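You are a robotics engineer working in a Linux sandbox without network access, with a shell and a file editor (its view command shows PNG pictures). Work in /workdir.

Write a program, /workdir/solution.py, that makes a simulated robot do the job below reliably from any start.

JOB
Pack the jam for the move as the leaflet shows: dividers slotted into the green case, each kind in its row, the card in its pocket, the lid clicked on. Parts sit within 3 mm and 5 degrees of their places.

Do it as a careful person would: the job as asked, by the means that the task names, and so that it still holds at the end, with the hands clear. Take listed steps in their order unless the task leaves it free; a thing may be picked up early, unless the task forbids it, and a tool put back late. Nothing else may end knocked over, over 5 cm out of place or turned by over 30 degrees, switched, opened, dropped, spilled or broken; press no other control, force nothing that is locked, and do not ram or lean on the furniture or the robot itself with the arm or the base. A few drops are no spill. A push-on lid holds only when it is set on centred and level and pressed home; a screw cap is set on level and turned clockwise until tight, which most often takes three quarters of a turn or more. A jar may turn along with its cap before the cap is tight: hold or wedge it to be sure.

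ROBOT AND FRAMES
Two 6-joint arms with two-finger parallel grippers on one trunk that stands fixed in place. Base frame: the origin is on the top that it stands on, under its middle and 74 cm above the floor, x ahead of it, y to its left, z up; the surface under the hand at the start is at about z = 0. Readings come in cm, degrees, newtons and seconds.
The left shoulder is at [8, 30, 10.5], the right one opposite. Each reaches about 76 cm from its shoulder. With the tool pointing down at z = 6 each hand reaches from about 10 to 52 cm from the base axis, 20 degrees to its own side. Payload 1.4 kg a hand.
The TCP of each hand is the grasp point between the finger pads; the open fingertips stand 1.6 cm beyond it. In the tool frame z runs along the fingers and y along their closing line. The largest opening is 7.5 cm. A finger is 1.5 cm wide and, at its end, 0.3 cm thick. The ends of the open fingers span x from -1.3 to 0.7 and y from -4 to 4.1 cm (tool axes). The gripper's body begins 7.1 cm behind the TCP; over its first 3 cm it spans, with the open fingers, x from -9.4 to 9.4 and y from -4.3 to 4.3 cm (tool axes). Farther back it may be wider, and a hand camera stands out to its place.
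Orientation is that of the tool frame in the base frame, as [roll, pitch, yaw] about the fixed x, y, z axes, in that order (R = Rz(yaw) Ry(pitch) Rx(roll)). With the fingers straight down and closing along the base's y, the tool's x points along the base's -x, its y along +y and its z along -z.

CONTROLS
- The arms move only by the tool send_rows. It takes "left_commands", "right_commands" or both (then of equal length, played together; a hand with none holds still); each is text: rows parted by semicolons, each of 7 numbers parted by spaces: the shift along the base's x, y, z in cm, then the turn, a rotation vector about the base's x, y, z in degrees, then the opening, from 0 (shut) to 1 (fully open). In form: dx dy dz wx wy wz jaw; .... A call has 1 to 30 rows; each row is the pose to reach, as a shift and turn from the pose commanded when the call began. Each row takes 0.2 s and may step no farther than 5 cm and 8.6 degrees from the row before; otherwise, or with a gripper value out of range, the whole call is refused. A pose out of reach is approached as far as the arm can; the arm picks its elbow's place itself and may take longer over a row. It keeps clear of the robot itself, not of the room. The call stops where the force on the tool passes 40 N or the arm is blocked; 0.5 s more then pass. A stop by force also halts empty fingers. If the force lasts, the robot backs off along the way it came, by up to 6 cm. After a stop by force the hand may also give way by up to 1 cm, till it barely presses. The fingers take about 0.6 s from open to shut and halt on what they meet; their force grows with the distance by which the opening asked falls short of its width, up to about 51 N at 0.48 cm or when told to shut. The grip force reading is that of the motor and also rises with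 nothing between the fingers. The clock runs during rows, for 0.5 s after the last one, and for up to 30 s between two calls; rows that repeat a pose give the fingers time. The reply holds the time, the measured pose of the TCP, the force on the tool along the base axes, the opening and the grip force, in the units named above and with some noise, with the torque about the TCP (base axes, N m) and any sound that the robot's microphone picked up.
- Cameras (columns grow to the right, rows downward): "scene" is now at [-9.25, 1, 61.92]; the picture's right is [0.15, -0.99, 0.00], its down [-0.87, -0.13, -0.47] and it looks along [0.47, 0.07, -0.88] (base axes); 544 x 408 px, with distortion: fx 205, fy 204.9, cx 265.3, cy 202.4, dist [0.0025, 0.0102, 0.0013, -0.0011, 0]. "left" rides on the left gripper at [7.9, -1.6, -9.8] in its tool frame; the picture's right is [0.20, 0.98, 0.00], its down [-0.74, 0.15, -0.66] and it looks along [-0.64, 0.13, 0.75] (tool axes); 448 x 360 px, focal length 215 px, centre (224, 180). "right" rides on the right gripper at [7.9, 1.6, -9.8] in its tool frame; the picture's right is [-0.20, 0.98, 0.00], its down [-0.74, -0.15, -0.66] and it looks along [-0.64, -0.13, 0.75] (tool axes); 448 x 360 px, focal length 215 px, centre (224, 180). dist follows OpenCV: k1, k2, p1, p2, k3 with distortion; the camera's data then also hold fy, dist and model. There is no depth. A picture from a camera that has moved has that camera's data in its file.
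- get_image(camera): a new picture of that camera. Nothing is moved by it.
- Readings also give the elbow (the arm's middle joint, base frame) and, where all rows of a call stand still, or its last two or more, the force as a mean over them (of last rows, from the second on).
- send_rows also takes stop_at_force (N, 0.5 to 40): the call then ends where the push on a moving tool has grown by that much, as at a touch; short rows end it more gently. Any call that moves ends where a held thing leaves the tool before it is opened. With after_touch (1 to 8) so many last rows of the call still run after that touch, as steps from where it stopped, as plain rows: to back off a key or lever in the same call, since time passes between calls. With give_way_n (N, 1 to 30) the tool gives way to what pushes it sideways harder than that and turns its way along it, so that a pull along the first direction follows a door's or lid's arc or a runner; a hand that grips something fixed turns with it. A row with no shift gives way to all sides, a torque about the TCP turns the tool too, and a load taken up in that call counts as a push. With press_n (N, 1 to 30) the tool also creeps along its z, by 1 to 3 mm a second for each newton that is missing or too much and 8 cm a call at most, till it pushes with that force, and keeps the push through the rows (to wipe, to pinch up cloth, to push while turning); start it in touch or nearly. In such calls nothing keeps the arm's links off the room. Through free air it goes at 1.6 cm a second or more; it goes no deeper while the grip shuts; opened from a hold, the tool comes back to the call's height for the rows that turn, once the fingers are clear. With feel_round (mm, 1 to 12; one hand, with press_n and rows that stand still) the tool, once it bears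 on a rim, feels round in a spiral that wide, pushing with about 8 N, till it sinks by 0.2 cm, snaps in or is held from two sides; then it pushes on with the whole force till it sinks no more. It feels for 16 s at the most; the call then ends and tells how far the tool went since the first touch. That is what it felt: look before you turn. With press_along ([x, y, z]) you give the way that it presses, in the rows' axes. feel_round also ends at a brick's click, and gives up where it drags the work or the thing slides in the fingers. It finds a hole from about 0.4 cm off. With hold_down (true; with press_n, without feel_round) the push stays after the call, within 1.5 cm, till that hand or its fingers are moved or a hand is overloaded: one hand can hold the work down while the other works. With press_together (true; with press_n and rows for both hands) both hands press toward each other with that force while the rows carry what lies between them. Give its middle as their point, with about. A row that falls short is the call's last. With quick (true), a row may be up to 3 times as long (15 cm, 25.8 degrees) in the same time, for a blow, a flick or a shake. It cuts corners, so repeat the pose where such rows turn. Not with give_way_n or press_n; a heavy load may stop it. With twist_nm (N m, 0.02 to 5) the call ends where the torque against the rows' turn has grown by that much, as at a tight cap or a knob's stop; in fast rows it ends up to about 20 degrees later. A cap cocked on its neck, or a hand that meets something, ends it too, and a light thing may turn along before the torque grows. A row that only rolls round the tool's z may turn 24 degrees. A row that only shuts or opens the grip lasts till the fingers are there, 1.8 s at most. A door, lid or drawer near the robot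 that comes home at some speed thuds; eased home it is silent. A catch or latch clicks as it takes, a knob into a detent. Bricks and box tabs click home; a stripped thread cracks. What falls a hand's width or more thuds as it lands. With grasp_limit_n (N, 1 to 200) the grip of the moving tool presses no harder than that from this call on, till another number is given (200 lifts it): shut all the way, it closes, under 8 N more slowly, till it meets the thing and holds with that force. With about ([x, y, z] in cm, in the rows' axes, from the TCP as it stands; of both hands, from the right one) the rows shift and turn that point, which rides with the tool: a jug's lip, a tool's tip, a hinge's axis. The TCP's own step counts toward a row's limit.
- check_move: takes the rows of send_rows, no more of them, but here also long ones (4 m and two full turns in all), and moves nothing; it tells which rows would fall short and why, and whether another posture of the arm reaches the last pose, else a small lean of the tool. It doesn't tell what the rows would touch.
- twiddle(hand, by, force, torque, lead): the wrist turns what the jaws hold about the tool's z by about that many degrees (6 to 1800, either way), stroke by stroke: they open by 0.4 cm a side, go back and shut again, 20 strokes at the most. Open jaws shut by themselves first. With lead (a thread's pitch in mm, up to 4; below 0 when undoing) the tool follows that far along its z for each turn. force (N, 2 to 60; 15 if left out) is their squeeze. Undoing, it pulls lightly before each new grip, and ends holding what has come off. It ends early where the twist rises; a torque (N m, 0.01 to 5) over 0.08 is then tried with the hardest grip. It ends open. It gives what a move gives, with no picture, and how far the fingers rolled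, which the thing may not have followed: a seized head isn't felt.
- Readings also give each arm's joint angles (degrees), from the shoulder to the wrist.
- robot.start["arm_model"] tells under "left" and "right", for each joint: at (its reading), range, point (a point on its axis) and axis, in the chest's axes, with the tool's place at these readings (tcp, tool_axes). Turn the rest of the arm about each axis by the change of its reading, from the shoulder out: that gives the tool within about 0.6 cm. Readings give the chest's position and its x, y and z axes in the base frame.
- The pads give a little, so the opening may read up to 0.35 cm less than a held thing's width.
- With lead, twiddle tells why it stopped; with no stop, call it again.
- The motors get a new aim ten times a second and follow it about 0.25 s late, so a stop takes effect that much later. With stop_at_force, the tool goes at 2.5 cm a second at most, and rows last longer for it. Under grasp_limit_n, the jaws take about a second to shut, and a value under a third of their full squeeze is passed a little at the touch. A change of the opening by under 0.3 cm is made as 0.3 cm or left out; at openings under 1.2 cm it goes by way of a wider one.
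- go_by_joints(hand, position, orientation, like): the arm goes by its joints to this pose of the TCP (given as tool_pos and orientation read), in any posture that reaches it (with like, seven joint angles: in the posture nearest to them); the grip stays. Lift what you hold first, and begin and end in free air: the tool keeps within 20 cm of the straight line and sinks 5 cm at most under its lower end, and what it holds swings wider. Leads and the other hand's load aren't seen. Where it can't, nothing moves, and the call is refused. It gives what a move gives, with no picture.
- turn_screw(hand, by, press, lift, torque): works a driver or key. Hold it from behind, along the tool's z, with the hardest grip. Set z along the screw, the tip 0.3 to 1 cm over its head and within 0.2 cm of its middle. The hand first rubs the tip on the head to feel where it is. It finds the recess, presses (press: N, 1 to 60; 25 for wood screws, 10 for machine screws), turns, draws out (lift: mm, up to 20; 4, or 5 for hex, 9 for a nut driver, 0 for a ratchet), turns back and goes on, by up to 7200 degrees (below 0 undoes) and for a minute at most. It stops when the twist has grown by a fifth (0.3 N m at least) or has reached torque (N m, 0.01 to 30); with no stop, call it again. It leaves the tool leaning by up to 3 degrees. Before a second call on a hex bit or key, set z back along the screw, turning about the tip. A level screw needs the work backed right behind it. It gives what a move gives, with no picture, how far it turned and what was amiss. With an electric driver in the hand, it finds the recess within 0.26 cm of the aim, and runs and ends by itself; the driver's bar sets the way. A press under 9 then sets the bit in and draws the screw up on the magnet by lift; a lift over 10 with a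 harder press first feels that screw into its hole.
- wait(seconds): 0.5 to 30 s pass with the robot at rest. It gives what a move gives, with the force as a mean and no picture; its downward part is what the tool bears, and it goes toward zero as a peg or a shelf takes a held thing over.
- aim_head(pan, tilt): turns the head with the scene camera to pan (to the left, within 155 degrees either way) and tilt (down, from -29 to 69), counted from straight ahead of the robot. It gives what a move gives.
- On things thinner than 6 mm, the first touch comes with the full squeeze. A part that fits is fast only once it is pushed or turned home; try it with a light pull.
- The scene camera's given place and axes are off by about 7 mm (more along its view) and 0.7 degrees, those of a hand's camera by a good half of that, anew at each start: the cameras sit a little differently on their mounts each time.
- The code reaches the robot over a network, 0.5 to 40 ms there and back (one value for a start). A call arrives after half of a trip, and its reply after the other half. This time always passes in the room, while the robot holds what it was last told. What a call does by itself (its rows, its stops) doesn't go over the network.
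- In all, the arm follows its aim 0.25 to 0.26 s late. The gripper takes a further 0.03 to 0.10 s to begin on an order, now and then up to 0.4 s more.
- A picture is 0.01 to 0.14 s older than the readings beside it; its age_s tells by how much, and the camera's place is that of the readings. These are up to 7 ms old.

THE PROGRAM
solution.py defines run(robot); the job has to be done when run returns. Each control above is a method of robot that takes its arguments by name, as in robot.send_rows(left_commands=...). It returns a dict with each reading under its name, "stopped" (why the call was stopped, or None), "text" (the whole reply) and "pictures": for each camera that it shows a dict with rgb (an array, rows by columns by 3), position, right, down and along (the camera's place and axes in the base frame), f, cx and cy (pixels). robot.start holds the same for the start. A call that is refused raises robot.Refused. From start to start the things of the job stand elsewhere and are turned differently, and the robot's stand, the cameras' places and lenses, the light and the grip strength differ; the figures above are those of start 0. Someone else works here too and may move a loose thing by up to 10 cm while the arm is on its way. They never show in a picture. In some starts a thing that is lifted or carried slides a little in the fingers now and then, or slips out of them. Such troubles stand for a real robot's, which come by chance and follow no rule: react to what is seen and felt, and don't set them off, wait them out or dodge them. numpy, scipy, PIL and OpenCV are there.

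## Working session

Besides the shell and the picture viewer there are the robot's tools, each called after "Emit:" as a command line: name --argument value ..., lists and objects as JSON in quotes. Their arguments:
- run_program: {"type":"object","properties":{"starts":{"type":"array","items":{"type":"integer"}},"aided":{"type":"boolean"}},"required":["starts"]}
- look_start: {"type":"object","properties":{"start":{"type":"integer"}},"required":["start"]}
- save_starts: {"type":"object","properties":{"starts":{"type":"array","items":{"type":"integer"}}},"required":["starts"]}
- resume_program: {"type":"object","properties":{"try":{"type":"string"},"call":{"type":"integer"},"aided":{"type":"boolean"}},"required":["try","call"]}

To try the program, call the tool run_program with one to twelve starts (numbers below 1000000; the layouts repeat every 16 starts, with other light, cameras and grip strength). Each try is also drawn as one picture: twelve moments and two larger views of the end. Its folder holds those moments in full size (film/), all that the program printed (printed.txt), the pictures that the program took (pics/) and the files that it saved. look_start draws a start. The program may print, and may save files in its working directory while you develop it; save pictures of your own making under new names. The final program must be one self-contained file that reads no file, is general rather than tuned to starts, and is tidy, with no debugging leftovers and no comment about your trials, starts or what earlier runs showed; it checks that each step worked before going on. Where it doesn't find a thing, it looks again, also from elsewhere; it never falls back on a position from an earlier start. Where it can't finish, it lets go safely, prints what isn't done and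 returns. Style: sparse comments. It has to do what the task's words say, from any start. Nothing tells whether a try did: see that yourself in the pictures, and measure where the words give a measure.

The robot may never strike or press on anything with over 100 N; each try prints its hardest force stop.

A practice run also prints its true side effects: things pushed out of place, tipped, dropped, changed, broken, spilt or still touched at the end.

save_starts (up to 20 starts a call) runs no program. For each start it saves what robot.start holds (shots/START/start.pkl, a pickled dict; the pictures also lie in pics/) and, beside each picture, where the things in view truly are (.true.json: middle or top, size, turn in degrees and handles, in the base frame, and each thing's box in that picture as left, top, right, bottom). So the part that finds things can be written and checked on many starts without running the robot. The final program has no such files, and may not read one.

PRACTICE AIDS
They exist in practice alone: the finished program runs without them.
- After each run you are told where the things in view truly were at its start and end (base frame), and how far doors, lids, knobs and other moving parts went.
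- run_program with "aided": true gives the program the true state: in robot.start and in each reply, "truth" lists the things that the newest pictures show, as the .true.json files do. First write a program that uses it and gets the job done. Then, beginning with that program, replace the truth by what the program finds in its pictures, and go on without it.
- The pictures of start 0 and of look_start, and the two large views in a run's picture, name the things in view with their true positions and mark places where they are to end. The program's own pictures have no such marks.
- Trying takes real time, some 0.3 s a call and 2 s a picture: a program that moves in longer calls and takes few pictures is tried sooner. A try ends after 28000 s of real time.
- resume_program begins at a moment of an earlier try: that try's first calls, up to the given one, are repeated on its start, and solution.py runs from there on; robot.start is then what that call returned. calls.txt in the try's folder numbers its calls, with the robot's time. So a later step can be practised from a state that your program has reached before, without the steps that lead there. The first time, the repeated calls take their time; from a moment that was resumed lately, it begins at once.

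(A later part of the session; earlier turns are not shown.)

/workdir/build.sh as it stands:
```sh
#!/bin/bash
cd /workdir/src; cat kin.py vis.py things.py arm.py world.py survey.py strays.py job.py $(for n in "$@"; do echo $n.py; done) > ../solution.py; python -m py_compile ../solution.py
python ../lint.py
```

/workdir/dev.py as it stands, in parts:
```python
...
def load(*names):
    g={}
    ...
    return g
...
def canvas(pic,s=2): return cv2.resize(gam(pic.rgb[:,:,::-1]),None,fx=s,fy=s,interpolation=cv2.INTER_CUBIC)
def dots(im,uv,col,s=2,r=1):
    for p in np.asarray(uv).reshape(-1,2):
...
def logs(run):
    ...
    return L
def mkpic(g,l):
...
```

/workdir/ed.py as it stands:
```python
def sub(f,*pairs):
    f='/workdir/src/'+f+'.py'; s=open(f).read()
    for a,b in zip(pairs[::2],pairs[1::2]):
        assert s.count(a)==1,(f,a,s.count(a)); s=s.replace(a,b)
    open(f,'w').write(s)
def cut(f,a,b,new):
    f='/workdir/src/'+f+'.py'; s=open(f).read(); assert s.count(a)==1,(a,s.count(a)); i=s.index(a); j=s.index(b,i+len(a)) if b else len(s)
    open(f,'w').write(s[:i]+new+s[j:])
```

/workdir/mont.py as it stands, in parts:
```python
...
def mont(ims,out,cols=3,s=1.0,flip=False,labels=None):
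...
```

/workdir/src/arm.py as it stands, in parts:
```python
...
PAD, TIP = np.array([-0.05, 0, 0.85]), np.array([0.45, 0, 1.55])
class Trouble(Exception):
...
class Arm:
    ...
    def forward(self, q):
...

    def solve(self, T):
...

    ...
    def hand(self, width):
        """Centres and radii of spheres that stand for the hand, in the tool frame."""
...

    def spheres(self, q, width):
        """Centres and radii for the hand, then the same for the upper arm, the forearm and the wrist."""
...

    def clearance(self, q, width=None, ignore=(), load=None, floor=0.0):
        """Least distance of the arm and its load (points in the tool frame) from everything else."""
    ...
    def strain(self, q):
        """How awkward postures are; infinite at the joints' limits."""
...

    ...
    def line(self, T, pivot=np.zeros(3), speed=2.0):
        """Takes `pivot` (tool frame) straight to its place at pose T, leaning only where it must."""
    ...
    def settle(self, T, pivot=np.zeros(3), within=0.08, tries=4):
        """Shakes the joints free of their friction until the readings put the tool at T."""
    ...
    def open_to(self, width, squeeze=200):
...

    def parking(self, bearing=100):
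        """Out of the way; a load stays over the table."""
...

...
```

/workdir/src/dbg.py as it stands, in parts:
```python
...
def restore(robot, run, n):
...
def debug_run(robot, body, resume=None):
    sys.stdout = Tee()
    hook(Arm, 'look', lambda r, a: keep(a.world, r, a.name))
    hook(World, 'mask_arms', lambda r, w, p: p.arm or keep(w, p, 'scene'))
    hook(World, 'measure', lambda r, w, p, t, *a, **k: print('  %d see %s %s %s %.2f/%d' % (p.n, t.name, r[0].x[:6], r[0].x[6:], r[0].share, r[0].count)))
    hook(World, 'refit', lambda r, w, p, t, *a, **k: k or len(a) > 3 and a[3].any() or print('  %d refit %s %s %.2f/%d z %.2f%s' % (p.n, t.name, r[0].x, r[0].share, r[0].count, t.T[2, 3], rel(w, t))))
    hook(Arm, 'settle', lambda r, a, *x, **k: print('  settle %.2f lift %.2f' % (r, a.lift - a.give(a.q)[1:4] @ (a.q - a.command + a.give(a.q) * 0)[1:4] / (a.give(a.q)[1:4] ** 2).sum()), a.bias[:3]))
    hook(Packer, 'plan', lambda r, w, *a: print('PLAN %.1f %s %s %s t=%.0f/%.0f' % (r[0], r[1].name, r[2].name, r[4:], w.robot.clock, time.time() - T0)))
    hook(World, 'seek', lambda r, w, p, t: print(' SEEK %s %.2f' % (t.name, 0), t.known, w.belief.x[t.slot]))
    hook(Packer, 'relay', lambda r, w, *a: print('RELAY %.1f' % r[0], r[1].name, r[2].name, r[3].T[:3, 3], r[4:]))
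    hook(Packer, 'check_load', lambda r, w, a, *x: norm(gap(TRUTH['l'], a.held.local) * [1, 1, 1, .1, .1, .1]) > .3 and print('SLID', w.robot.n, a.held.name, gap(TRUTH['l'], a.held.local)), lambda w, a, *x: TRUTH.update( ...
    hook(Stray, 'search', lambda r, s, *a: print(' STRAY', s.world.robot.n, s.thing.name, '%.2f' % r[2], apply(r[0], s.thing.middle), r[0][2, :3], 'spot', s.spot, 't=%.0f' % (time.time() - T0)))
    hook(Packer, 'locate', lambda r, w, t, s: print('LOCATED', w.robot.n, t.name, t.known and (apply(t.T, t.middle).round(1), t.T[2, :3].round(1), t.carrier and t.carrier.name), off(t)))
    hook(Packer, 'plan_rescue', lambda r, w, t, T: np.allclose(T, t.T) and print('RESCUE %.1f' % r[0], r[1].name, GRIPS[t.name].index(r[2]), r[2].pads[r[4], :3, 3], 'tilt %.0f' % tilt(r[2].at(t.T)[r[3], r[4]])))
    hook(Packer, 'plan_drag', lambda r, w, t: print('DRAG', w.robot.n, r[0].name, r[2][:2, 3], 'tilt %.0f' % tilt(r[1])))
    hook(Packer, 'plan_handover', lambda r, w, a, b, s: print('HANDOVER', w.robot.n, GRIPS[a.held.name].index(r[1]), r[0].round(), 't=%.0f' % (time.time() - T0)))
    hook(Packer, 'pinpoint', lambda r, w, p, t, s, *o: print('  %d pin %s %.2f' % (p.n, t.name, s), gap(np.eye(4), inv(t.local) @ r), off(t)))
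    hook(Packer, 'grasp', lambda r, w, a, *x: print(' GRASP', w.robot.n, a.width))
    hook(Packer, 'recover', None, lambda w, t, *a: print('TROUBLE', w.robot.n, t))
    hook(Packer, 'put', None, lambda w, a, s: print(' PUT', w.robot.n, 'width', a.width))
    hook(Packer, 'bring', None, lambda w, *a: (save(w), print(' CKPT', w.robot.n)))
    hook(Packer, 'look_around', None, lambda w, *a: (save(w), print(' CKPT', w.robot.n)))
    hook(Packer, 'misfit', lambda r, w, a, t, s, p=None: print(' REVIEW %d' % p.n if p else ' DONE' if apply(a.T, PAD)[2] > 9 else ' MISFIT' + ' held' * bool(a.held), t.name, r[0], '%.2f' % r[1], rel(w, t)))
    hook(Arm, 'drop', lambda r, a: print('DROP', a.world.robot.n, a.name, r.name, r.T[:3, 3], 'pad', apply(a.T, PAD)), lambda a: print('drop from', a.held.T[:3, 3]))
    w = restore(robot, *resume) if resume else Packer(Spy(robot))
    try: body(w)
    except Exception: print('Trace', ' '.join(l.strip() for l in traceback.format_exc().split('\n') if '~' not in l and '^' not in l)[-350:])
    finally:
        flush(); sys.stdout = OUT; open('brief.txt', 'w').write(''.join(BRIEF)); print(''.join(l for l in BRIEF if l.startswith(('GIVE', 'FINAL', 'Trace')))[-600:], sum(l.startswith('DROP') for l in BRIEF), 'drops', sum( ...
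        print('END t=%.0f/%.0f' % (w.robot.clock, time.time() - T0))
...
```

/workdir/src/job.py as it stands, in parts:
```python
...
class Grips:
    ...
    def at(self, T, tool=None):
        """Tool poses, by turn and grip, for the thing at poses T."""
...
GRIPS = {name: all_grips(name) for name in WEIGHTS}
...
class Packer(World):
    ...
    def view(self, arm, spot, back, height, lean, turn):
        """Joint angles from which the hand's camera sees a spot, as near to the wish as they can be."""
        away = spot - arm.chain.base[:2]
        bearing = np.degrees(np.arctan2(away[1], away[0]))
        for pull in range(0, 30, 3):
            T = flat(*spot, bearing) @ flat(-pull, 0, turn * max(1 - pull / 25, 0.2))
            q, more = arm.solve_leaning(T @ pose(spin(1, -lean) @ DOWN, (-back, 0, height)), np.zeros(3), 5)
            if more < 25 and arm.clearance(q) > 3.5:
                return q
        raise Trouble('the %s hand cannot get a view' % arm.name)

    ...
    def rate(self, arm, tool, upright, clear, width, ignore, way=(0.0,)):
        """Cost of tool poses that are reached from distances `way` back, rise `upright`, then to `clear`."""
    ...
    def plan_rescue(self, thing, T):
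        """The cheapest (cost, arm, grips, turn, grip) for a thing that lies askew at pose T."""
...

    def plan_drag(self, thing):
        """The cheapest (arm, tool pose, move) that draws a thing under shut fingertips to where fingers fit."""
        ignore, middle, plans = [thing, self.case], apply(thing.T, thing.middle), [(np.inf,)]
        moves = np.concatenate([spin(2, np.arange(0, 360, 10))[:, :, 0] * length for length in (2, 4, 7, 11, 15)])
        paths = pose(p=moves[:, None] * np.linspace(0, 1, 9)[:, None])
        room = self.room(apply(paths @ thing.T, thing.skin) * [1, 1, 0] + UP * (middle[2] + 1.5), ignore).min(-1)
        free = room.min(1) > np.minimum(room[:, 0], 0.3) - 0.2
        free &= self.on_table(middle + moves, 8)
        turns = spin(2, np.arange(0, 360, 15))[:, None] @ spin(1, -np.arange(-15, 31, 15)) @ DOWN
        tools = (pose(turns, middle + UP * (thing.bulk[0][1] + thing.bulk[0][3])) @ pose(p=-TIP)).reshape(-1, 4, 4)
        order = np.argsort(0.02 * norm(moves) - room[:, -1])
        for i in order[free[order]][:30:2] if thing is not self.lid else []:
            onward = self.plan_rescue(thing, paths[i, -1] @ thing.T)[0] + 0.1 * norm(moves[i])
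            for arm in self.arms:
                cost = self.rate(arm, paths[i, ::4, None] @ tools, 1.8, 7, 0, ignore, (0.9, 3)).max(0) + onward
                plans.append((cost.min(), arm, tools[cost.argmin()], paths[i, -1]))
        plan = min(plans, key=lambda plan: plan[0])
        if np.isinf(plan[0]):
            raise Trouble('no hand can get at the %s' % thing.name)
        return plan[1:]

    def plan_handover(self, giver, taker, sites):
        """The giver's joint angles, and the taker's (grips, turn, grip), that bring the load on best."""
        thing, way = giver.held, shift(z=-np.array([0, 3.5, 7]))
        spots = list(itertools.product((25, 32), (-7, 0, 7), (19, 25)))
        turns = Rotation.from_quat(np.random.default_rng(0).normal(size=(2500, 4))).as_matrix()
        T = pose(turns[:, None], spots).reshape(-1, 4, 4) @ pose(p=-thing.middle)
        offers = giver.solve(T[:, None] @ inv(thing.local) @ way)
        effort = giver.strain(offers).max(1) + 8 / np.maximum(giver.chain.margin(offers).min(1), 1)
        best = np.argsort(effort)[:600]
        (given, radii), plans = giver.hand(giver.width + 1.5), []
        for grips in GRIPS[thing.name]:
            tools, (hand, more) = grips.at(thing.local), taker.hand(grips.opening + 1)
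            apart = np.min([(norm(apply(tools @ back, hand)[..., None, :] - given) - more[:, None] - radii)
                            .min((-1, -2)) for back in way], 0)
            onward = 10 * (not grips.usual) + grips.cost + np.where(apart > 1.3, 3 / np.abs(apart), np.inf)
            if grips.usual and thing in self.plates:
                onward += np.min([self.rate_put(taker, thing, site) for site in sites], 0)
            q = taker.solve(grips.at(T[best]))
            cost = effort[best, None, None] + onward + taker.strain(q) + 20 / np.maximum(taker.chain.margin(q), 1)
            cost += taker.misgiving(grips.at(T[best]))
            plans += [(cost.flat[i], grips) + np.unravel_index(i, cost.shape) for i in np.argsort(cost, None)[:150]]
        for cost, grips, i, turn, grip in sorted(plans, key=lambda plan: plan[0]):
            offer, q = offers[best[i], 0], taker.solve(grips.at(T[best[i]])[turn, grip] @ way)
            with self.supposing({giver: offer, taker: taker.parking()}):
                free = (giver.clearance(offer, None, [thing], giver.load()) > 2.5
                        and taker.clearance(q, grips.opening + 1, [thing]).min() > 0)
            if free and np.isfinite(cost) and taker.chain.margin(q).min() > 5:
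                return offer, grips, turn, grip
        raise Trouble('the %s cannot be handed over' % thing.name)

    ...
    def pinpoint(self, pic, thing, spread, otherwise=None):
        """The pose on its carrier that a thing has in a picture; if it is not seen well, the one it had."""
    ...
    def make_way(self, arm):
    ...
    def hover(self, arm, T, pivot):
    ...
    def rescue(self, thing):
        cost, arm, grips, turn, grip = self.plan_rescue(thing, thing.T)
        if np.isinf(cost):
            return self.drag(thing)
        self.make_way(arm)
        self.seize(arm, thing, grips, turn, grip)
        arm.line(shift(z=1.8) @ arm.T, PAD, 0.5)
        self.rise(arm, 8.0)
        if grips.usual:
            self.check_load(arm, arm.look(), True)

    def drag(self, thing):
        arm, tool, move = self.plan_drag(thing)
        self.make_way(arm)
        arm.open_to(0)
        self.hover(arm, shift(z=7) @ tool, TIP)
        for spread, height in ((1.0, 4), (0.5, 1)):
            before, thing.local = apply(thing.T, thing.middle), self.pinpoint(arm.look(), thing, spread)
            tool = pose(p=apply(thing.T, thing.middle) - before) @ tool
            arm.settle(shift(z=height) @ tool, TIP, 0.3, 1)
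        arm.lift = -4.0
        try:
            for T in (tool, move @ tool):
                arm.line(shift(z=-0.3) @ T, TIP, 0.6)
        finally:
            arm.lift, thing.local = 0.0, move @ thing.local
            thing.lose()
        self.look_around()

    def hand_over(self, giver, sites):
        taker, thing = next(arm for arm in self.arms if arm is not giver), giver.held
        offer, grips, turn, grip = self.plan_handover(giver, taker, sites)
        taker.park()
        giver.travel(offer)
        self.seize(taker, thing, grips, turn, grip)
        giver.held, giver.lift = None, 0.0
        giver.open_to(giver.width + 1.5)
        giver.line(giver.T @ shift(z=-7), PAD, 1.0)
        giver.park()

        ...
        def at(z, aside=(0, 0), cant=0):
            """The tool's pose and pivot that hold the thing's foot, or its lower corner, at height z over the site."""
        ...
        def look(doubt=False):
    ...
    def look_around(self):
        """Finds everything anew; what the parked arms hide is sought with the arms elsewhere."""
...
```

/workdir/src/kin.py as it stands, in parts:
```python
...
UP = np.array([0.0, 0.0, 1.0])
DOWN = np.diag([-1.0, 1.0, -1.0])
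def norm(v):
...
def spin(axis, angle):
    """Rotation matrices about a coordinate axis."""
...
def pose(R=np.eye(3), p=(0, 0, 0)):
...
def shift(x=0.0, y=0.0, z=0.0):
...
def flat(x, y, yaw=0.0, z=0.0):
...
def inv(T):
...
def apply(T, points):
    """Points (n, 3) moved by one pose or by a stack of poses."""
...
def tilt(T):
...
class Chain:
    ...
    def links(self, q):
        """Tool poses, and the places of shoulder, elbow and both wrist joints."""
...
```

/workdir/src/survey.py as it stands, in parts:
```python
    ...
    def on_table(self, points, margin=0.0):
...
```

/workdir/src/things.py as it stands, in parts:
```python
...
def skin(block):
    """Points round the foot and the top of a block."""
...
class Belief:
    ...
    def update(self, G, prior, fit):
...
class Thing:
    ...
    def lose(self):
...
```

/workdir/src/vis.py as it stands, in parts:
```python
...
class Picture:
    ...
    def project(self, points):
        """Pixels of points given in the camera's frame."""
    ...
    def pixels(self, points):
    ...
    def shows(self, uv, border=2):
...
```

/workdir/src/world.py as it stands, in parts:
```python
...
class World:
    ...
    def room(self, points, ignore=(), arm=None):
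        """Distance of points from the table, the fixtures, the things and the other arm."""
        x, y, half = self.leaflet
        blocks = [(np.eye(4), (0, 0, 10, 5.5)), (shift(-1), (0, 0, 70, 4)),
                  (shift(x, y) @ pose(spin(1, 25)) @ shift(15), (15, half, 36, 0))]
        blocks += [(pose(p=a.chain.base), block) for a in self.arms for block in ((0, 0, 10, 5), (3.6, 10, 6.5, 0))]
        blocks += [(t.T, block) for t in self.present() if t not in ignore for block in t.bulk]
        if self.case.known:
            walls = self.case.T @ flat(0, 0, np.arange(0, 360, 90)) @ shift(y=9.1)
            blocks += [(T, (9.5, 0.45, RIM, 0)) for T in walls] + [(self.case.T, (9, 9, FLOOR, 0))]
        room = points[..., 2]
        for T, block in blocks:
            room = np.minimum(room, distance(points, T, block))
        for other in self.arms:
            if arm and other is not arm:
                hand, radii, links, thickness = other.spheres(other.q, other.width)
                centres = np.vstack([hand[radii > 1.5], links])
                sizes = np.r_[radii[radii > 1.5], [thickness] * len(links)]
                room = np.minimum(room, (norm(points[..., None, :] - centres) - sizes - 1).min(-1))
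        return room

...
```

```bash
cd /workdir; cat > t61.py <<'EOF'
from dev import *
g=load('kin','vis','things','arm','world','survey','strays','job','dbg'); globals().update(g); sys.stdout=sys.__stdout__
L=logs('035_start43'); ims=[]
print([(l['n'],l['tag']) for l in L][:16])
S=[l for l in L if l['tag']=='scene'][:3]; H=[l for l in L if l['tag']!='scene'][:5]
for l in [S[0],S[2]]+H[:4]:
    p=mkpic(g,l); k=4 if l['tag']=='scene' else 1.2; im=canvas(p,k)
    P=skin((3.6,10,6.5,0))+[6,30,0]
    if apply(inv(p.T),P)[:,2].min()>1: dots(im,p.pixels(P[P[:,2]==0]),(255,0,255),k,1.5)
    if k==4:
        c=(p.pixels(np.array([8,28,0.]))*k).astype(int); im=im[max(c[1]-216,0):c[1]+216,max(c[0]-268,0):c[0]+268]
    ims.append(im)
mont(ims,'v/a.png',3,1)
EOF
python t61.py
```

```text
[(291, 'scene'), (293, 'scene'), (295, 'scene'), (297, 'left'), (299, 'left'), (301, 'left'), (303, 'left'), (308, 'scene'), (310, 'scene'), (312, 'scene'), (314, 'left'), (317, 'scene'), (319, 'scene'), (321, 'scene'), (323, 'left'), (326, 'scene')]
```

View /workdir/v/a.png

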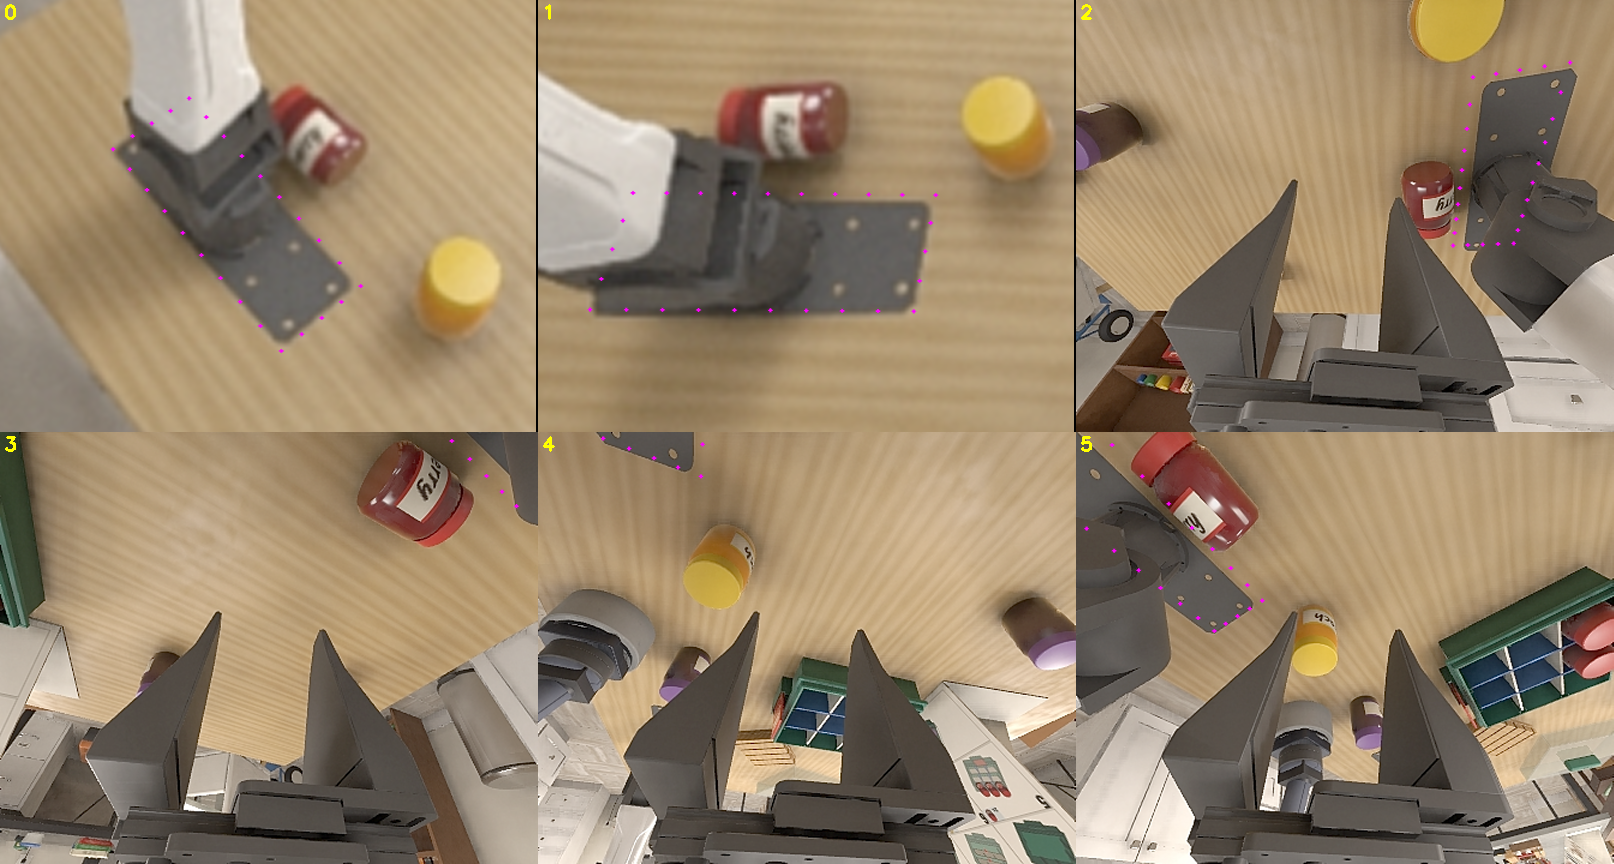

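```bash
cd /workdir; cat > e1.py <<'EOF'
from ed import *
cut('job','    def plan_drag(self, thing):','    def plan_handover','''    def plan_shove(self, thing):
        """The cheapest (arm, tool pose, move) by which shut fingertips bring a thing to where fingers fit.

        They push a jar from behind, and draw a plate along under them.
        """
        ignore, middle, plans = [thing, self.case], apply(thing.T, thing.middle), [(np.inf,)]
        turns = spin(2, np.arange(0, 360, 15))[:, None] @ spin(1, -np.arange(-15, 61, 15)) @ DOWN
        bearing, jar = np.degrees(np.arctan2(thing.T[1, 2], thing.T[0, 2])), thing in self.jars
        ways = spin(2, bearing + np.arange(0, 360, 90 if jar else 45))[:, :, 0]
        for way, length in itertools.product(ways, (3, 6, 9, 13) if thing is not self.lid else ()):
            path = pose(p=np.outer(np.linspace(0, length, 9), way))
            room = self.room(apply(path @ thing.T, thing.skin) * [1, 1, 0] + UP * (middle[2] + 1.5), ignore).min(-1)
            if room.min() < min(room[0], 0.3) - 0.2 or not self.on_table(middle + way * length, 10):
                continue
            behind = ((middle - apply(thing.T, thing.skin)) @ way).max() + 1.3
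            tools = (pose(turns, middle - way * behind * jar) @ pose(p=-TIP)).reshape(-1, 4, 4)
            onward = self.plan_rescue(thing, path[-1] @ thing.T)[0] + 0.1 * length
            for arm in self.arms:
                cost = self.rate(arm, path[::4, None] @ tools, 1.8, 7, 0, ignore, (0.9, 3)).max(0) + onward
                cost += self.rate(arm, tools, 1.8, 7, 0, [self.case]) if jar else 0
                plans.append((cost.min(), arm, tools[cost.argmin()], path[-1]))
        plan = min(plans, key=lambda plan: plan[0])
        if np.isinf(plan[0]):
            raise Trouble('no hand can get at the %s' % thing.name)
        return plan[1:]

''')
cut('job','    def drag(self, thing):','    def hand_over','''    def shove(self, thing):
        arm, tool, move = self.plan_shove(thing)
        self.make_way(arm)
        arm.open_to(0)
        self.hover(arm, shift(z=7) @ tool, PAD)
        for spread, height in ((1.0, 4), (0.5, 1)):
            before, thing.local = apply(thing.T, thing.middle), self.pinpoint(arm.look(), thing, spread)
            tool = pose(p=apply(thing.T, thing.middle) - before) @ tool
            arm.settle(shift(z=height) @ tool, TIP, 0.3, 1)
        arm.lift = 0.0 if thing in self.jars else -4.0
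        try:
            for T in (tool, move @ tool):
                arm.line(shift(z=-0.2) @ T, TIP, 0.6)
        finally:
            arm.lift, thing.local = 0.0, move @ thing.local
            thing.lose()
        self.look_around()

''')
sub('job','return self.drag(thing)','return self.shove(thing)')
sub('dbg',"'plan_drag'","'plan_shove'")
EOF
python e1.py; cat > t60.py <<'EOF'
from dev import *
import time
g=load('kin','vis','things','arm','world','survey','strays','job','dbg'); globals().update(g); sys.stdout=sys.__stdout__
class Rb: start=pickle.load(open('/workdir/shots/0/start.pkl','rb'))
w=restore(Rb(),'035_start43',303); th=[t for t in w.jars if t.carrier is Table][0]
t=time.time(); a,tool,move=w.plan_shove(th); print(a.name,tool,tilt(tool),move[:3,3],time.time()-t)
EOF
python t60.py;  ./build.sh dbg ex6 ex13
```

```text
ATTR? w sum 288Traceback (most recent call last):
  File "/workdir/t60.py", line 6, in <module>
    t=time.time(); a,tool,move=w.plan_shove(th); print(a.name,tool,tilt(tool),move[:3,3],time.time()-t)
                               ~~~~~~~~~~~~^^^^
  File "src", line 1675, in plan_shove
Trouble: no hand can get at the cherry jar
```

```bash
cd /workdir; cat > t60.py <<'EOF'
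from dev import *
import time
g=load('kin','vis','things','arm','world','survey','strays','job','dbg'); globals().update(g); sys.stdout=sys.__stdout__
class Rb: start=pickle.load(open('/workdir/shots/0/start.pkl','rb'))
self=w=restore(Rb(),'035_start43',303); thing=[t for t in w.jars if t.carrier is Table][0]
print([(t.name,t.xy) for t in w.jars if not t.carrier])
ignore, middle = [thing, self.case], apply(thing.T, thing.middle)
turns = spin(2, np.arange(0, 360, 15))[:, None] @ spin(1, -np.arange(-15, 61, 15)) @ DOWN
bearing, jar = np.degrees(np.arctan2(thing.T[1, 2], thing.T[0, 2])), True
for way, length in itertools.product(spin(2, bearing + np.arange(0, 360, 90))[:, :, 0], (3, 6, 9, 13)):
    path = pose(p=np.outer(np.linspace(0, length, 9), way))
    room = self.room(apply(path @ thing.T, thing.skin) * [1, 1, 0] + UP * (middle[2] + 1.5), ignore).min(-1)
    behind = ((middle - apply(thing.T, thing.skin)) @ way).max() + 1.3
    tools = (pose(turns, middle - way * behind * jar) @ pose(p=-TIP)).reshape(-1, 4, 4)
    onward = self.plan_rescue(thing, path[-1] @ thing.T)[0]
    out=[]
    for arm in self.arms:
        c=self.rate(arm, path[::4, None] @ tools, 1.8, 7, 0, ignore, (0.9, 3)); c0=self.rate(arm, tools, 1.8, 7, 0, [self.case])
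        out.append((np.isfinite(c).sum(1),np.isfinite(c0).sum(),(c.max(0)+c0).min()))
    print(way,length,'room %.1f'%room.min(),'onward %.1f'%onward,out)
EOF
python t60.py | sed 's/np.float64//g; s/np.int64//g; s/array//g'
```

```text
[('peach jar', ([12.79, 14.97])), ('peach jar', ([37.6, 42.8])), ('peach jar', ([60. , 22.8])), ('fig jar', ([ 9.6, -3.2])), ('fig jar', ([ 15.6, -12. ])), ('fig jar', ([46.19, 19.  ]))]
[-0.03  1.    0.  ] 3 room 0.1 onward inf [(([2, 1, 0]), (1), (inf)), (([10,  6,  3]), (7), (2.889619364178921))]
[-0.03  1.    0.  ] 6 room 0.1 onward 7.5 [(([2, 0, 1]), (1), (inf)), (([10,  3,  2]), (7), (inf))]
[-0.03  1.    0.  ] 9 room 0.1 onward 6.2 [(([2, 0, 2]), (1), (inf)), (([10,  3,  1]), (7), (inf))]
[-0.03  1.    0.  ] 13 room 0.1 onward 4.4 [(([2, 0, 9]), (1), (inf)), (([10,  2,  0]), (7), (inf))]
[-1.   -0.03  0.  ] 3 room -1.9 onward inf [(([10,  3,  1]), (8), (3.187835923579658)), (([4, 5, 3]), (1), (inf))]
[-1.   -0.03  0.  ] 6 room -2.7 onward inf [(([10,  1,  0]), (8), (inf)), (([4, 3, 2]), (1), (inf))]
[-1.   -0.03  0.  ] 9 room -2.7 onward inf [(([10,  0,  0]), (8), (inf)), (([4, 3, 0]), (1), (inf))]
[-1.   -0.03  0.  ] 13 room -2.7 onward inf [(([10,  0,  0]), (8), (inf)), (([4, 0, 0]), (1), (inf))]
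[ 0.03 -1.    0.  ] 3 room 0.1 onward inf [(([1, 0, 0]), (1), (inf)), (([1, 2, 3]), (0), (inf))]
[ 0.03 -1.    0.  ] 6 room 0.1 onward 5.1 [(([1, 0, 0]), (1), (inf)), (([1, 3, 5]), (0), (inf))]
[ 0.03 -1.    0.  ] 9 room 0.1 onward 5.0 [(([1, 1, 3]), (1), (inf)), (([ 1,  3, 14]), (0), (inf))]
[ 0.03 -1.    0.  ] 13 room -1.8 onward 6.8 [(([ 1,  1, 12]), (1), (inf)), (([ 1,  6, 16]), (0), (inf))]
[1.   0.03 0.  ] 3 room 0.6 onward 6.0 [(([0, 0, 0]), (0), (inf)), (([0, 2, 3]), (0), (inf))]
[1.   0.03 0.  ] 6 room 0.6 onward 4.4 [(([0, 0, 3]), (0), (inf)), (([0, 3, 5]), (0), (inf))]
[1.   0.03 0.  ] 9 room 0.6 onward 4.5 [(([ 0,  1, 21]), (0), (inf)), (([0, 3, 5]), (0), (inf))]
[1.   0.03 0.  ] 13 room 0.6 onward 4.5 [(([ 0,  4, 55]), (0), (inf)), (([0, 5, 6]), (0), (inf))]
```

```bash
cd /workdir; cat > e1.py <<'EOF'
from ed import *
cut('job','        turns = spin(2, np.arange(0, 360, 15))[:, None] @ spin(1, -np.arange(-15, 61, 15))','        plan = min(plans, key=lambda plan: plan[0])\n        if np.isinf(plan[0]):\n            raise Trouble(\'no hand','''        turns = spin(2, np.arange(0, 360, 6))[:, None] @ spin(1, -np.arange(-12, 67, 6)) @ DOWN
        bearing, jar = np.degrees(np.arctan2(thing.T[1, 2], thing.T[0, 2])), thing in self.jars
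        for way in spin(2, bearing + np.arange(0, 360, 90 if jar else 45))[:, :, 0] if thing is not self.lid else []:
            behind, onward = (((middle - apply(thing.T, thing.skin)) @ way).max() + 1) * jar, np.inf
            tools = (pose(turns, middle - way * behind) @ pose(p=-TIP)).reshape(-1, 4, 4)
            for length in (13, 9, 6, 3):
                path = pose(p=np.outer(np.linspace(0, length, 9), way))
                room = self.room(apply(path @ thing.T, thing.skin) * [1, 1, 0] + UP * (middle[2] + 1.5), ignore).min(-1)
                if room.min() < min(room[0], 0.3) - 0.2 or not self.on_table(middle + way * length, 10):
                    continue
                onward = min(onward + 10, self.plan_rescue(thing, path[-1] @ thing.T)[0] + 0.1 * length)
                for arm in self.arms:
                    cost = self.rate(arm, path[::4, None] @ tools, 1.8, 7, 0, ignore, (0.9, 3)).max(0) + onward
                    cost += self.rate(arm, tools, 1.8, 7, 0, [self.case]) if jar else 0
                    plans.append((cost.min(), arm, tools[cost.argmin()], path[-1]))
''')
EOF
python e1.py; cat > t60.py <<'EOF'
from dev import *
import time
g=load('kin','vis','things','arm','world','survey','strays','job','dbg'); globals().update(g); sys.stdout=sys.__stdout__
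class Rb: start=pickle.load(open('/workdir/shots/0/start.pkl','rb'))
w=restore(Rb(),'035_start43',303); th=[t for t in w.jars if t.carrier is Table][0]
t=time.time(); a,tool,move=w.plan_shove(th); print(a.name,tool,tilt(tool),move[:3,3],time.time()-t)
EOF
python t60.py;  ./build.sh dbg ex6 ex13
```

```text
right [[ 0.24 -0.91 -0.33 14.09]
 [-0.54 -0.41  0.74 24.91]
 [-0.81  0.   -0.59  3.73]
 [ 0.    0.    0.    1.  ]] 126.0 [-0.18  6.    0.  ] 6.661488771438599
ATTR? w sum 288
```

Emit:
resume_program --try "032_start43" --call 287 --aided true

```text
start 43: the program ran to its end; ended at 936 s after 232 calls; force stops 0; side effects: none; picture: runs/036_start43/film.png
truly, at the start (base frame, cm): jam case middle [33.3, -6.6, 2.6], turned -89.0 degrees; white divider middle [23.4, -24.2, 3.0], turned -151.0 degrees; blue divider middle [26.3, -29.4, 3.0], turned -151.0 degrees; white divider middle [24.8, -26.8, 3.0], turned -151.0 degrees; blue divider middle [27.7, -32.0, 3.0], turned -151.0 degrees; fragile card middle [29.2, -34.6, 4.2], turned -151.0 degrees; cherry jam jar middle [36.4, 12.1, 3.4], turned -40.0 degrees; cherry jam jar middle [14.9, 24.0, 3.4], turned -59.0 degrees; cherry jam jar middle [20.2, 11.1, 3.4], turned -88.0 degrees; peach jam jar middle [60.4, 21.9, 3.4], turned 152.0 degrees; peach jam jar middle [42.1, 37.3, 3.4], turned -63.0 degrees; peach jam jar middle [13.1, 14.8, 3.4], turned 89.0 degrees; fig jam jar middle [46.5, 18.2, 3.4], turned 43.0 degrees; fig jam jar middle [15.6, -12.4, 3.4], turned -104.0 degrees; fig jam jar middle [10.1, -3.3, 3.4], turned 77.0 degrees; clear lid middle [41.5, -52.1, 2.8], turned -19.0 degrees
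truly, at the end (base frame, cm): jam case middle [33.3, -6.6, 2.6], turned -89.0 degrees; white divider middle [36.8, -6.5, 2.6], turned -89.0 degrees; blue divider middle [34.0, -9.6, 2.6], turned -178.0 degrees; white divider middle [31.0, -6.7, 2.6], turned -89.0 degrees; blue divider middle [33.8, -3.6, 2.6], turned -179.0 degrees; fragile card middle [23.7, -6.9, 3.8], turned -88.0 degrees; cherry jam jar middle [39.6, -0.5, 3.8], turned -52.0 degrees; cherry jam jar middle [14.2, 35.0, 2.4], turned 2.0 degrees; cherry jam jar middle [39.7, -6.5, 3.8], turned -116.0 degrees; peach jam jar middle [60.4, 21.9, 3.4], turned 152.0 degrees; peach jam jar middle [38.0, 42.2, 3.4], turned -62.0 degrees; peach jam jar middle [13.1, 14.8, 3.4], turned 89.0 degrees; fig jam jar middle [46.5, 18.2, 3.4], turned 43.0 degrees; fig jam jar middle [15.6, -12.4, 3.4], turned -104.0 degrees; fig jam jar middle [10.1, -3.3, 3.4], turned 77.0 degrees; clear lid middle [41.5, -52.1, 2.8], turned -19.0 degrees
GIVE UP the cherry jar is not found
FINAL  w6 b8 w8 b6 f16 cj13 cj2492/90 cj10 pj2704 pj519 pj2051 fj1896 fj1251 fj1798 c4635
 0 drops 7 troubles
END t=936/684
```

```bash
cd /workdir; grep -E "^(TROUBLE|DROP|LOCATED|RESCUE|DRAG|RELAY|HANDOVER|SLID|STOP|GIVE)" runs/036_start43/debug.txt | cut -c1-150
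```

```text
TROUBLE 287 the cherry jar is not found
LOCATED 303 cherry jar (array([13.6, 30.2,  2.4]), array([0., 1., 0.]), 'table') | true [ 0.61 -0.22  0.05] tilt 90/90
RESCUE inf left 0 [0.  0.  6.3] tilt 90
DRAG 303 right [-0.1  6. ] tilt 126
LOCATED 344 cherry jar False | true [ 0.66 -0.87 -1.  ] tilt 90/0
TROUBLE 344 the cherry jar is not found
LOCATED 372 cherry jar False | true [ 0.66 -0.87 -1.  ] tilt 90/0
TROUBLE 372 the cherry jar is not found
LOCATED 400 cherry jar False | true [ 0.66 -0.87 -1.  ] tilt 90/0
TROUBLE 400 the cherry jar is not found
LOCATED 428 cherry jar False | true [ 0.66 -0.87 -1.  ] tilt 90/0
TROUBLE 428 the cherry jar is not found
LOCATED 456 cherry jar False | true [ 0.66 -0.87 -1.  ] tilt 90/0
TROUBLE 456 the cherry jar is not found
LOCATED 484 cherry jar False | true [ 0.66 -0.87 -1.  ] tilt 90/0
TROUBLE 484 the cherry jar is not found
LOCATED 512 cherry jar False | true [ 0.66 -0.87 -1.  ] tilt 90/0
GIVE UP the cherry jar is not found
```

```bash
cd /workdir; grep STRAY runs/036_start43/debug.txt | head -5; cat > t60.py <<'EOF'
from dev import *
import time
g=load('kin','vis','things','arm','world','survey','strays','job','dbg'); globals().update(g); sys.stdout=sys.__stdout__
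class Rb: start=pickle.load(open('/workdir/shots/0/start.pkl','rb'))
w=restore(Rb(),'035_start43',303); th=[t for t in w.jars if t.carrier is Table][0]; th.lose()
pic=mkpic(g,[l for l in logs('035_start43') if l['tag']=='left'][0]); arm=w.arms[0]
for spot in np.array([(14,30),(14,35),(13,22),(6,44),(6,16),(0,20),(19,30),(2,8),(10,0)],float):
    out=''
    for least_ in (0,15,18,21):
        away=spot-arm.chain.base[:2]; s=arm.chain.base[:2]+away*max(1,least_/norm(away)); out+=' | '
        for wish in w.VIEWS_OF_STRAYS+[(0,16,0,150),(0,16,0,-150)]:
            try: q=w.view(arm,s,*wish)
            except Trouble: out+=' - '; continue
            pic.T=arm.forward(q)[0]@arm.mount; P=apply(inv(pic.T),skin((0,0,5,2.5))+np.r_[spot,0]); out+='%2.0f '%(10*(pic.shows(pic.project(P))&(P[:,2]>3)).mean())
    print(spot,out)
EOF
python t60.py
```

```text
 STRAY 303 cherry jar 0.38 [13.59 30.21  2.45] [0. 1. 0.] spot [19.2  21.91] t=40
 STRAY 303 cherry jar 0.38 [13.59 30.22  2.45] [0. 1. 0.] spot [13.59 30.21] t=50
 STRAY 323 cherry jar 0.14 [13.56 35.33  2.45] [0. 1. 0.] spot [13.54 35.87] t=119
 STRAY 323 cherry jar 0.14 [13.55 35.32  2.45] [0. 1. 0.] spot [14.  32.5] t=123
 STRAY 333 cherry jar 0.00 [ 69.64 -85.36   9.62] [ 0.44 -0.87  0.21] spot [ 53.5 -68.5] t=151
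[14. 30.]  |  -  -  -  -  -  -  -  | 10  7  -  4 10  -  -  | 10  5  -  0 10  -  -  | 10  2  -  0 10  9  9 
[14. 35.]  |  -  -  -  -  -  -  -  | 10  8  -  5 10  -  -  | 10  5  -  1 10  -  -  | 10  4  -  0 10  9  9 
[13. 22.]  |  -  -  -  -  -  -  -  | 10  9  -  7 10  -  -  | 10  6  -  3 10  -  -  | 10  5  -  0 10 10  9 
[ 6. 44.]  | 10 10  - 10 10  -  -  | 10 10  - 10 10  -  -  | 10 10  -  7 10  -  -  | 10  7  -  4 10 10  8 
[ 6. 16.]  | 10 10  -  - 10  -  -  | 10 10  -  - 10  -  -  | 10 10  -  - 10  -  -  | 10 10  -  - 10 10  8 
[ 0. 20.]  |  - 10  -  -  -  -  -  | 10 10  -  8 10  -  -  | 10 10  -  5 10  -  -  | 10 10  -  4 10 10  9 
[19. 30.]  | 10 10  - 10 10  -  -  | 10 10  - 10 10  -  -  | 10  8  -  5 10  -  -  | 10  6  -  2 10 10  8 
[2. 8.]  | 10  -  -  - 10 10 10  | 10  -  -  - 10 10 10  | 10  -  -  - 10 10 10  | 10  -  -  - 10 10 10 
[10.  0.]  | 10  8  -  -  - 10 10  | 10  8  -  -  - 10 10  | 10  8  -  -  - 10 10  | 10  8  -  -  - 10 10 
```

```bash
cd /workdir; cat > e1.py <<'EOF'
from ed import *
sub('job','''        for pull in range(0, 30, 3):
            T = flat(*spot, bearing) @ flat(-pull, 0, turn * max(1 - pull / 25, 0.2))
''','''        for pull in range(0, 30, 3):
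            T = flat(*spot, bearing) @ flat(max(15 - norm(away), 0) - pull, 0, turn * max(1 - pull / 25, 0.2))
''')
EOF
python e1.py; ./build.sh dbg ex6 ex13
```

```text
ATTR? w sum 288
```

Emit:
resume_program --try "032_start43" --call 287 --aided true

```text
start 43: the program ran to its end; ended at 703 s after 129 calls; force stops 0; side effects: none; picture: runs/037_start43/film.png
truly, at the start (base frame, cm): jam case middle [33.3, -6.6, 2.6], turned -89.0 degrees; white divider middle [23.4, -24.2, 3.0], turned -151.0 degrees; blue divider middle [26.3, -29.4, 3.0], turned -151.0 degrees; white divider middle [24.8, -26.8, 3.0], turned -151.0 degrees; blue divider middle [27.7, -32.0, 3.0], turned -151.0 degrees; fragile card middle [29.2, -34.6, 4.2], turned -151.0 degrees; cherry jam jar middle [36.4, 12.1, 3.4], turned -40.0 degrees; cherry jam jar middle [14.9, 24.0, 3.4], turned -59.0 degrees; cherry jam jar middle [20.2, 11.1, 3.4], turned -88.0 degrees; peach jam jar middle [60.4, 21.9, 3.4], turned 152.0 degrees; peach jam jar middle [42.1, 37.3, 3.4], turned -63.0 degrees; peach jam jar middle [13.1, 14.8, 3.4], turned 89.0 degrees; fig jam jar middle [46.5, 18.2, 3.4], turned 43.0 degrees; fig jam jar middle [15.6, -12.4, 3.4], turned -104.0 degrees; fig jam jar middle [10.1, -3.3, 3.4], turned 77.0 degrees; clear lid middle [41.5, -52.1, 2.8], turned -19.0 degrees
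truly, at the end (base frame, cm): jam case middle [33.3, -6.6, 2.6], turned -89.0 degrees; white divider middle [36.8, -6.5, 2.6], turned -89.0 degrees; blue divider middle [34.0, -9.6, 2.6], turned -178.0 degrees; white divider middle [31.0, -6.7, 2.6], turned -89.0 degrees; blue divider middle [33.8, -3.6, 2.6], turned -179.0 degrees; fragile card middle [23.7, -6.9, 3.8], turned -88.0 degrees; cherry jam jar middle [39.6, -0.5, 3.8], turned -52.0 degrees; cherry jam jar middle [14.2, 30.0, 2.5], turned 3.0 degrees; cherry jam jar middle [39.7, -6.5, 3.8], turned -116.0 degrees; peach jam jar middle [60.4, 21.9, 3.4], turned 152.0 degrees; peach jam jar middle [38.0, 42.2, 3.4], turned -62.0 degrees; peach jam jar middle [13.1, 14.8, 3.4], turned 89.0 degrees; fig jam jar middle [46.5, 18.2, 3.4], turned 43.0 degrees; fig jam jar middle [15.6, -12.4, 3.4], turned -104.0 degrees; fig jam jar middle [10.1, -3.3, 3.4], turned 77.0 degrees; clear lid middle [41.5, -52.1, 2.8], turned -19.0 degrees
GIVE UP no hand can get at the cherry jar
FINAL  w6 b8 w8 b6 f16 cj13 cj2504/90 cj10 pj2704 pj519 pj2051 fj1896 fj1251 fj1798 c4635
 0 drops 7 troubles
END t=703/373
```

```bash
cd /workdir; grep -E "^(TROUBLE|DROP|LOCATED|RESCUE|DRAG|RELAY|HANDOVER|SLID|STOP|GIVE)" runs/037_start43/debug.txt | cut -c1-150
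```

```text
TROUBLE 287 the cherry jar is not found
LOCATED 312 cherry jar (array([13.4, 30.3,  2.4]), array([0., 1., 0.]), 'table') | true [ 0.83 -0.31  0.05] tilt 90/90
RESCUE inf left 0 [0.  0.  6.3] tilt 90
TROUBLE 312 no hand can get at the cherry jar
LOCATED 328 cherry jar (array([13.3, 30.3,  2.4]), array([0., 1., 0.]), 'table') | true [ 0.89 -0.29  0.05] tilt 90/90
RESCUE inf left 0 [0.  0.  6.3] tilt 90
TROUBLE 328 no hand can get at the cherry jar
LOCATED 344 cherry jar (array([13.3, 30.3,  2.4]), array([0., 1., 0.]), 'table') | true [ 0.87 -0.3   0.05] tilt 90/90
RESCUE inf left 0 [0.  0.  6.3] tilt 90
TROUBLE 344 no hand can get at the cherry jar
LOCATED 360 cherry jar (array([13.3, 30.3,  2.4]), array([0., 1., 0.]), 'table') | true [ 0.88 -0.31  0.05] tilt 90/90
RESCUE inf left 0 [0.  0.  6.3] tilt 90
TROUBLE 360 no hand can get at the cherry jar
LOCATED 376 cherry jar (array([13.3, 30.3,  2.4]), array([0., 1., 0.]), 'table') | true [ 0.87 -0.31  0.05] tilt 90/90
RESCUE inf left 0 [0.  0.  6.3] tilt 90
TROUBLE 376 no hand can get at the cherry jar
LOCATED 392 cherry jar (array([13.3, 30.3,  2.4]), array([0., 1., 0.]), 'table') | true [ 0.86 -0.33  0.05] tilt 90/90
RESCUE inf left 0 [0.  0.  6.3] tilt 90
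TROUBLE 392 no hand can get at the cherry jar
LOCATED 408 cherry jar (array([13.3, 30.3,  2.4]), array([0., 1., 0.]), 'table') | true [ 0.9  -0.28  0.05] tilt 90/90
RESCUE inf left 0 [0.  0.  6.3] tilt 90
GIVE UP no hand can get at the cherry jar
```

```bash
cd /workdir; cat > t60.py <<'EOF'
from dev import *
import time
g=load('kin','vis','things','arm','world','survey','strays','job','dbg'); globals().update(g); sys.stdout=sys.__stdout__
class Rb: start=pickle.load(open('/workdir/shots/0/start.pkl','rb'))
self=w=restore(Rb(),'037_start43',312); thing=[t for t in w.jars if t.carrier is Table][0]
ignore, middle = [thing, self.case], apply(thing.T, thing.middle)
B,Le=np.arange(0,360,6),np.arange(-12,67,6)
turns = spin(2, B)[:, None] @ spin(1, -Le) @ DOWN
way=np.array([0,1.,0]); arm=w.arms[1]; w.arms[0].q=w.arms[0].parking()
tools = pose(turns, middle - way * 4.4) @ pose(p=-TIP)
for d in (0,3,6):
    q=arm.solve(shift(0,d)@tools); ok=np.isfinite(arm.strain(q)); cl=np.where(ok,arm.clearance(np.nan_to_num(q),0,ignore),-9)
    print(d); print(cl[17:25,8:].round(1))
    i=np.unravel_index(cl.argmax(),cl.shape); hand,radii,links,th=arm.spheres(q[i],0); print(B[i[0]],Le[i[1]],(w.room(hand,ignore)-radii).round(1)[-12:],(w.room(hand,ignore,arm)-radii).round(1)[-12:],(w.room(hand,ignore,arm)-radii)[:-10].min(), (w.room(links,ignore,arm)-th).round(1)[-5:])
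# direct grasp by the left arm
arm=w.arms[0]; w.arms[1].q=w.arms[1].parking()
for gi,grips in enumerate(GRIPS[thing.name]):
    T=grips.at(thing.T); q=arm.solve(T); ok=np.isfinite(arm.strain(q)); q=q[ok]
    if not len(q): continue
    cl=arm.clearance(q,grips.opening,ignore); i=cl.argmax(); hand,radii,links,th=arm.spheres(q[i],grips.opening)
    own = norm(hand[..., None, :] - links[..., None, :4, :]).min(-1) - th - 1 - radii; r=w.room(hand,ignore,arm)-radii
    print(gi,cl.max(),'own',own.min(),own.argmin(),'room',r.min(),r.argmin(),hand[r.argmin()],'tilt',tilt(T[ok][i]),T[ok][i][:3,2],len(hand))
EOF
python t60.py
```

```text
Traceback (most recent call last):
  File "/workdir/t60.py", line 5, in <module>
    self=w=restore(Rb(),'037_start43',312); thing=[t for t in w.jars if t.carrier is Table][0]
                                                  ~~~~~~~~~~~~~~~~~~~~~~~~~~~~~~~~~~~~~~~~~^^^
IndexError: list index out of range
```

```bash
cd /workdir; sed -i "s/restore(Rb(),'037_start43',312); thing=\[t for t in w.jars if t.carrier is Table\]\[0\]/restore(Rb(),'035_start43',303); thing=[t for t in w.jars if t.carrier is Table][0]; thing.local=shift(-0.3)@thing.local/" t60.py; python t60.py
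```

```text
0
[[ 0.   0.1  0.3  0.  -0.3 -1.9]
 [ 0.7  0.8  1.   0.9 -0.3 -1.9]
 [ 1.3  1.7  1.8  0.9 -0.3 -1.9]
 [ 1.4  2.1  1.7  0.9 -0.3 -1.9]
 [ 1.5  2.3  1.7  0.9 -0.3 -1.9]
 [ 1.6  2.4  1.8  1.1 -0.3 -1.9]
 [-9.   2.5  2.1  1.3 -0.3 -1.9]
 [-9.  -9.   2.4  1.3 -0.3 -1.9]]
138 42 [3.4 5.7 7.3 5.4 2.7 5.3 4.2 4.3 5.5 9.5 6.3 4.5] [3.4 5.7 7.3 5.4 2.7 4.4 3.6 4.1 5.2 8.7 6.3 4.5] 2.484861081447472 [10.3  9.8  9.5  9.3  8.7]
3
[[-1.8 -2.  -2.  -1.9 -1.9 -1.9]
 [-1.4 -0.6 -0.6 -0.5 -0.5 -1.9]
 [-1.1  0.1  0.8  0.9 -0.3 -1.9]
 [-9.   0.5  1.4  1.3 -0.3 -1.9]
 [-9.   0.9  1.6  1.3 -0.3 -1.9]
 [-9.  -9.   1.7  1.3 -0.3 -1.9]
 [-9.  -9.   1.7  1.3 -0.3 -1.9]
 [-9.  -9.  -9.  -9.  -0.3 -1.9]]
138 48 [3.7 5.6 7.3 5.6 4.  5.8 4.1 3.5 5.  9.8 7.5 2.9] [3.6 5.6 7.3 5.6 4.  4.8 3.2 3.  4.9 8.5 7.5 2.9] 1.7254247269569296 [10.   9.6  9.4  8.9  8.5]
6
[[-9.  -2.5 -1.6 -1.7 -1.7 -1.9]
 [-9.  -2.2 -1.2 -0.2 -0.3 -1.9]
 [-9.  -1.9 -0.8  0.4 -0.3 -1.9]
 [-9.  -9.  -0.3  0.9 -0.3 -1.9]
 [-9.  -9.   0.1  1.3 -0.3 -1.9]
 [-9.  -9.  -9.   1.3 -0.3 -1.9]
 [-9.  -9.  -9.  -9.  -0.3 -1.9]
 [-9.  -9.  -9.  -9.  -9.  -9. ]]
132 54 [4.6 5.9 7.6 5.  3.4 6.6 4.1 2.7 4.5 9.1 6.6 1.3] [4.1 5.9 7.6 5.  3.4 5.6 3.2 1.8 4.5 8.2 6.6 1.3] 1.7889575620895943 [10.   9.6  9.   8.5  8.1]
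0 -0.2816562491951631 own 0.06618983947815416 6 room -0.2816562491951631 0 [10.15 32.25  3.92] tilt 135.18664540167447 [-0.39 -0.59 -0.71] 36
1 -1.2453727420426486 own 0.4345909197658453 35 room -1.2453727420426486 31 [ 8.84 44.31  0.95] tilt 120.00000000000001 [ 0.03 -0.87 -0.5 ] 36
2 -0.5437872468736815 own -0.21340790296282997 5 room -0.5437872468736815 0 [10.37 29.13  4.59] tilt 134.13602946382477 [-0.69 -0.19 -0.7 ] 36
```

```bash
cd /workdir; cat > e1.py <<'EOF'
from ed import *
sub('job','if room.min() < min(room[0], 0.3) - 0.2 or','if room.min() < min(room[0], 0) - 0.4 or')
sub('world','''        blocks += [(pose(p=a.chain.base), block) for a in self.arms for block in ((0, 0, 10, 5), (3.6, 10, 6.5, 0))]
''','''        for base in (pose(p=a.chain.base) for a in self.arms):
            blocks += [(base, (3.6, 10, 6.5, 0)), (shift(z=5.5) @ base, (0, 0, 4.5, 5))]
''')
EOF
python e1.py; cat > t60.py <<'EOF'
from dev import *
import time
g=load('kin','vis','things','arm','world','survey','strays','job','dbg'); globals().update(g); sys.stdout=sys.__stdout__
class Rb: start=pickle.load(open('/workdir/shots/0/start.pkl','rb'))
w=restore(Rb(),'035_start43',303); th=[t for t in w.jars if t.carrier is Table][0]; L=th.local
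for d in (0,-0.3,-0.8,-1.5):
    th.local=shift(d)@L; r=w.plan_rescue(th,th.T); print(d,'rescue',r[0],r[1].name)
    try: a,tool,move=w.plan_shove(th); print(a.name,tilt(tool),move[:3,3])
    except Trouble as e: print(e)
EOF
python t60.py;  ./build.sh dbg ex6 ex13
```

```text
0 rescue inf left
right 126.0 [-0.18  6.    0.  ]
-0.3 rescue inf left
right 126.0 [-0.18  6.    0.  ]
-0.8 rescue inf left
right 126.0 [-0.18  6.    0.  ]
-1.5 rescue inf left
right 126.0 [-0.18  6.    0.  ]
ATTR? w sum 288
```

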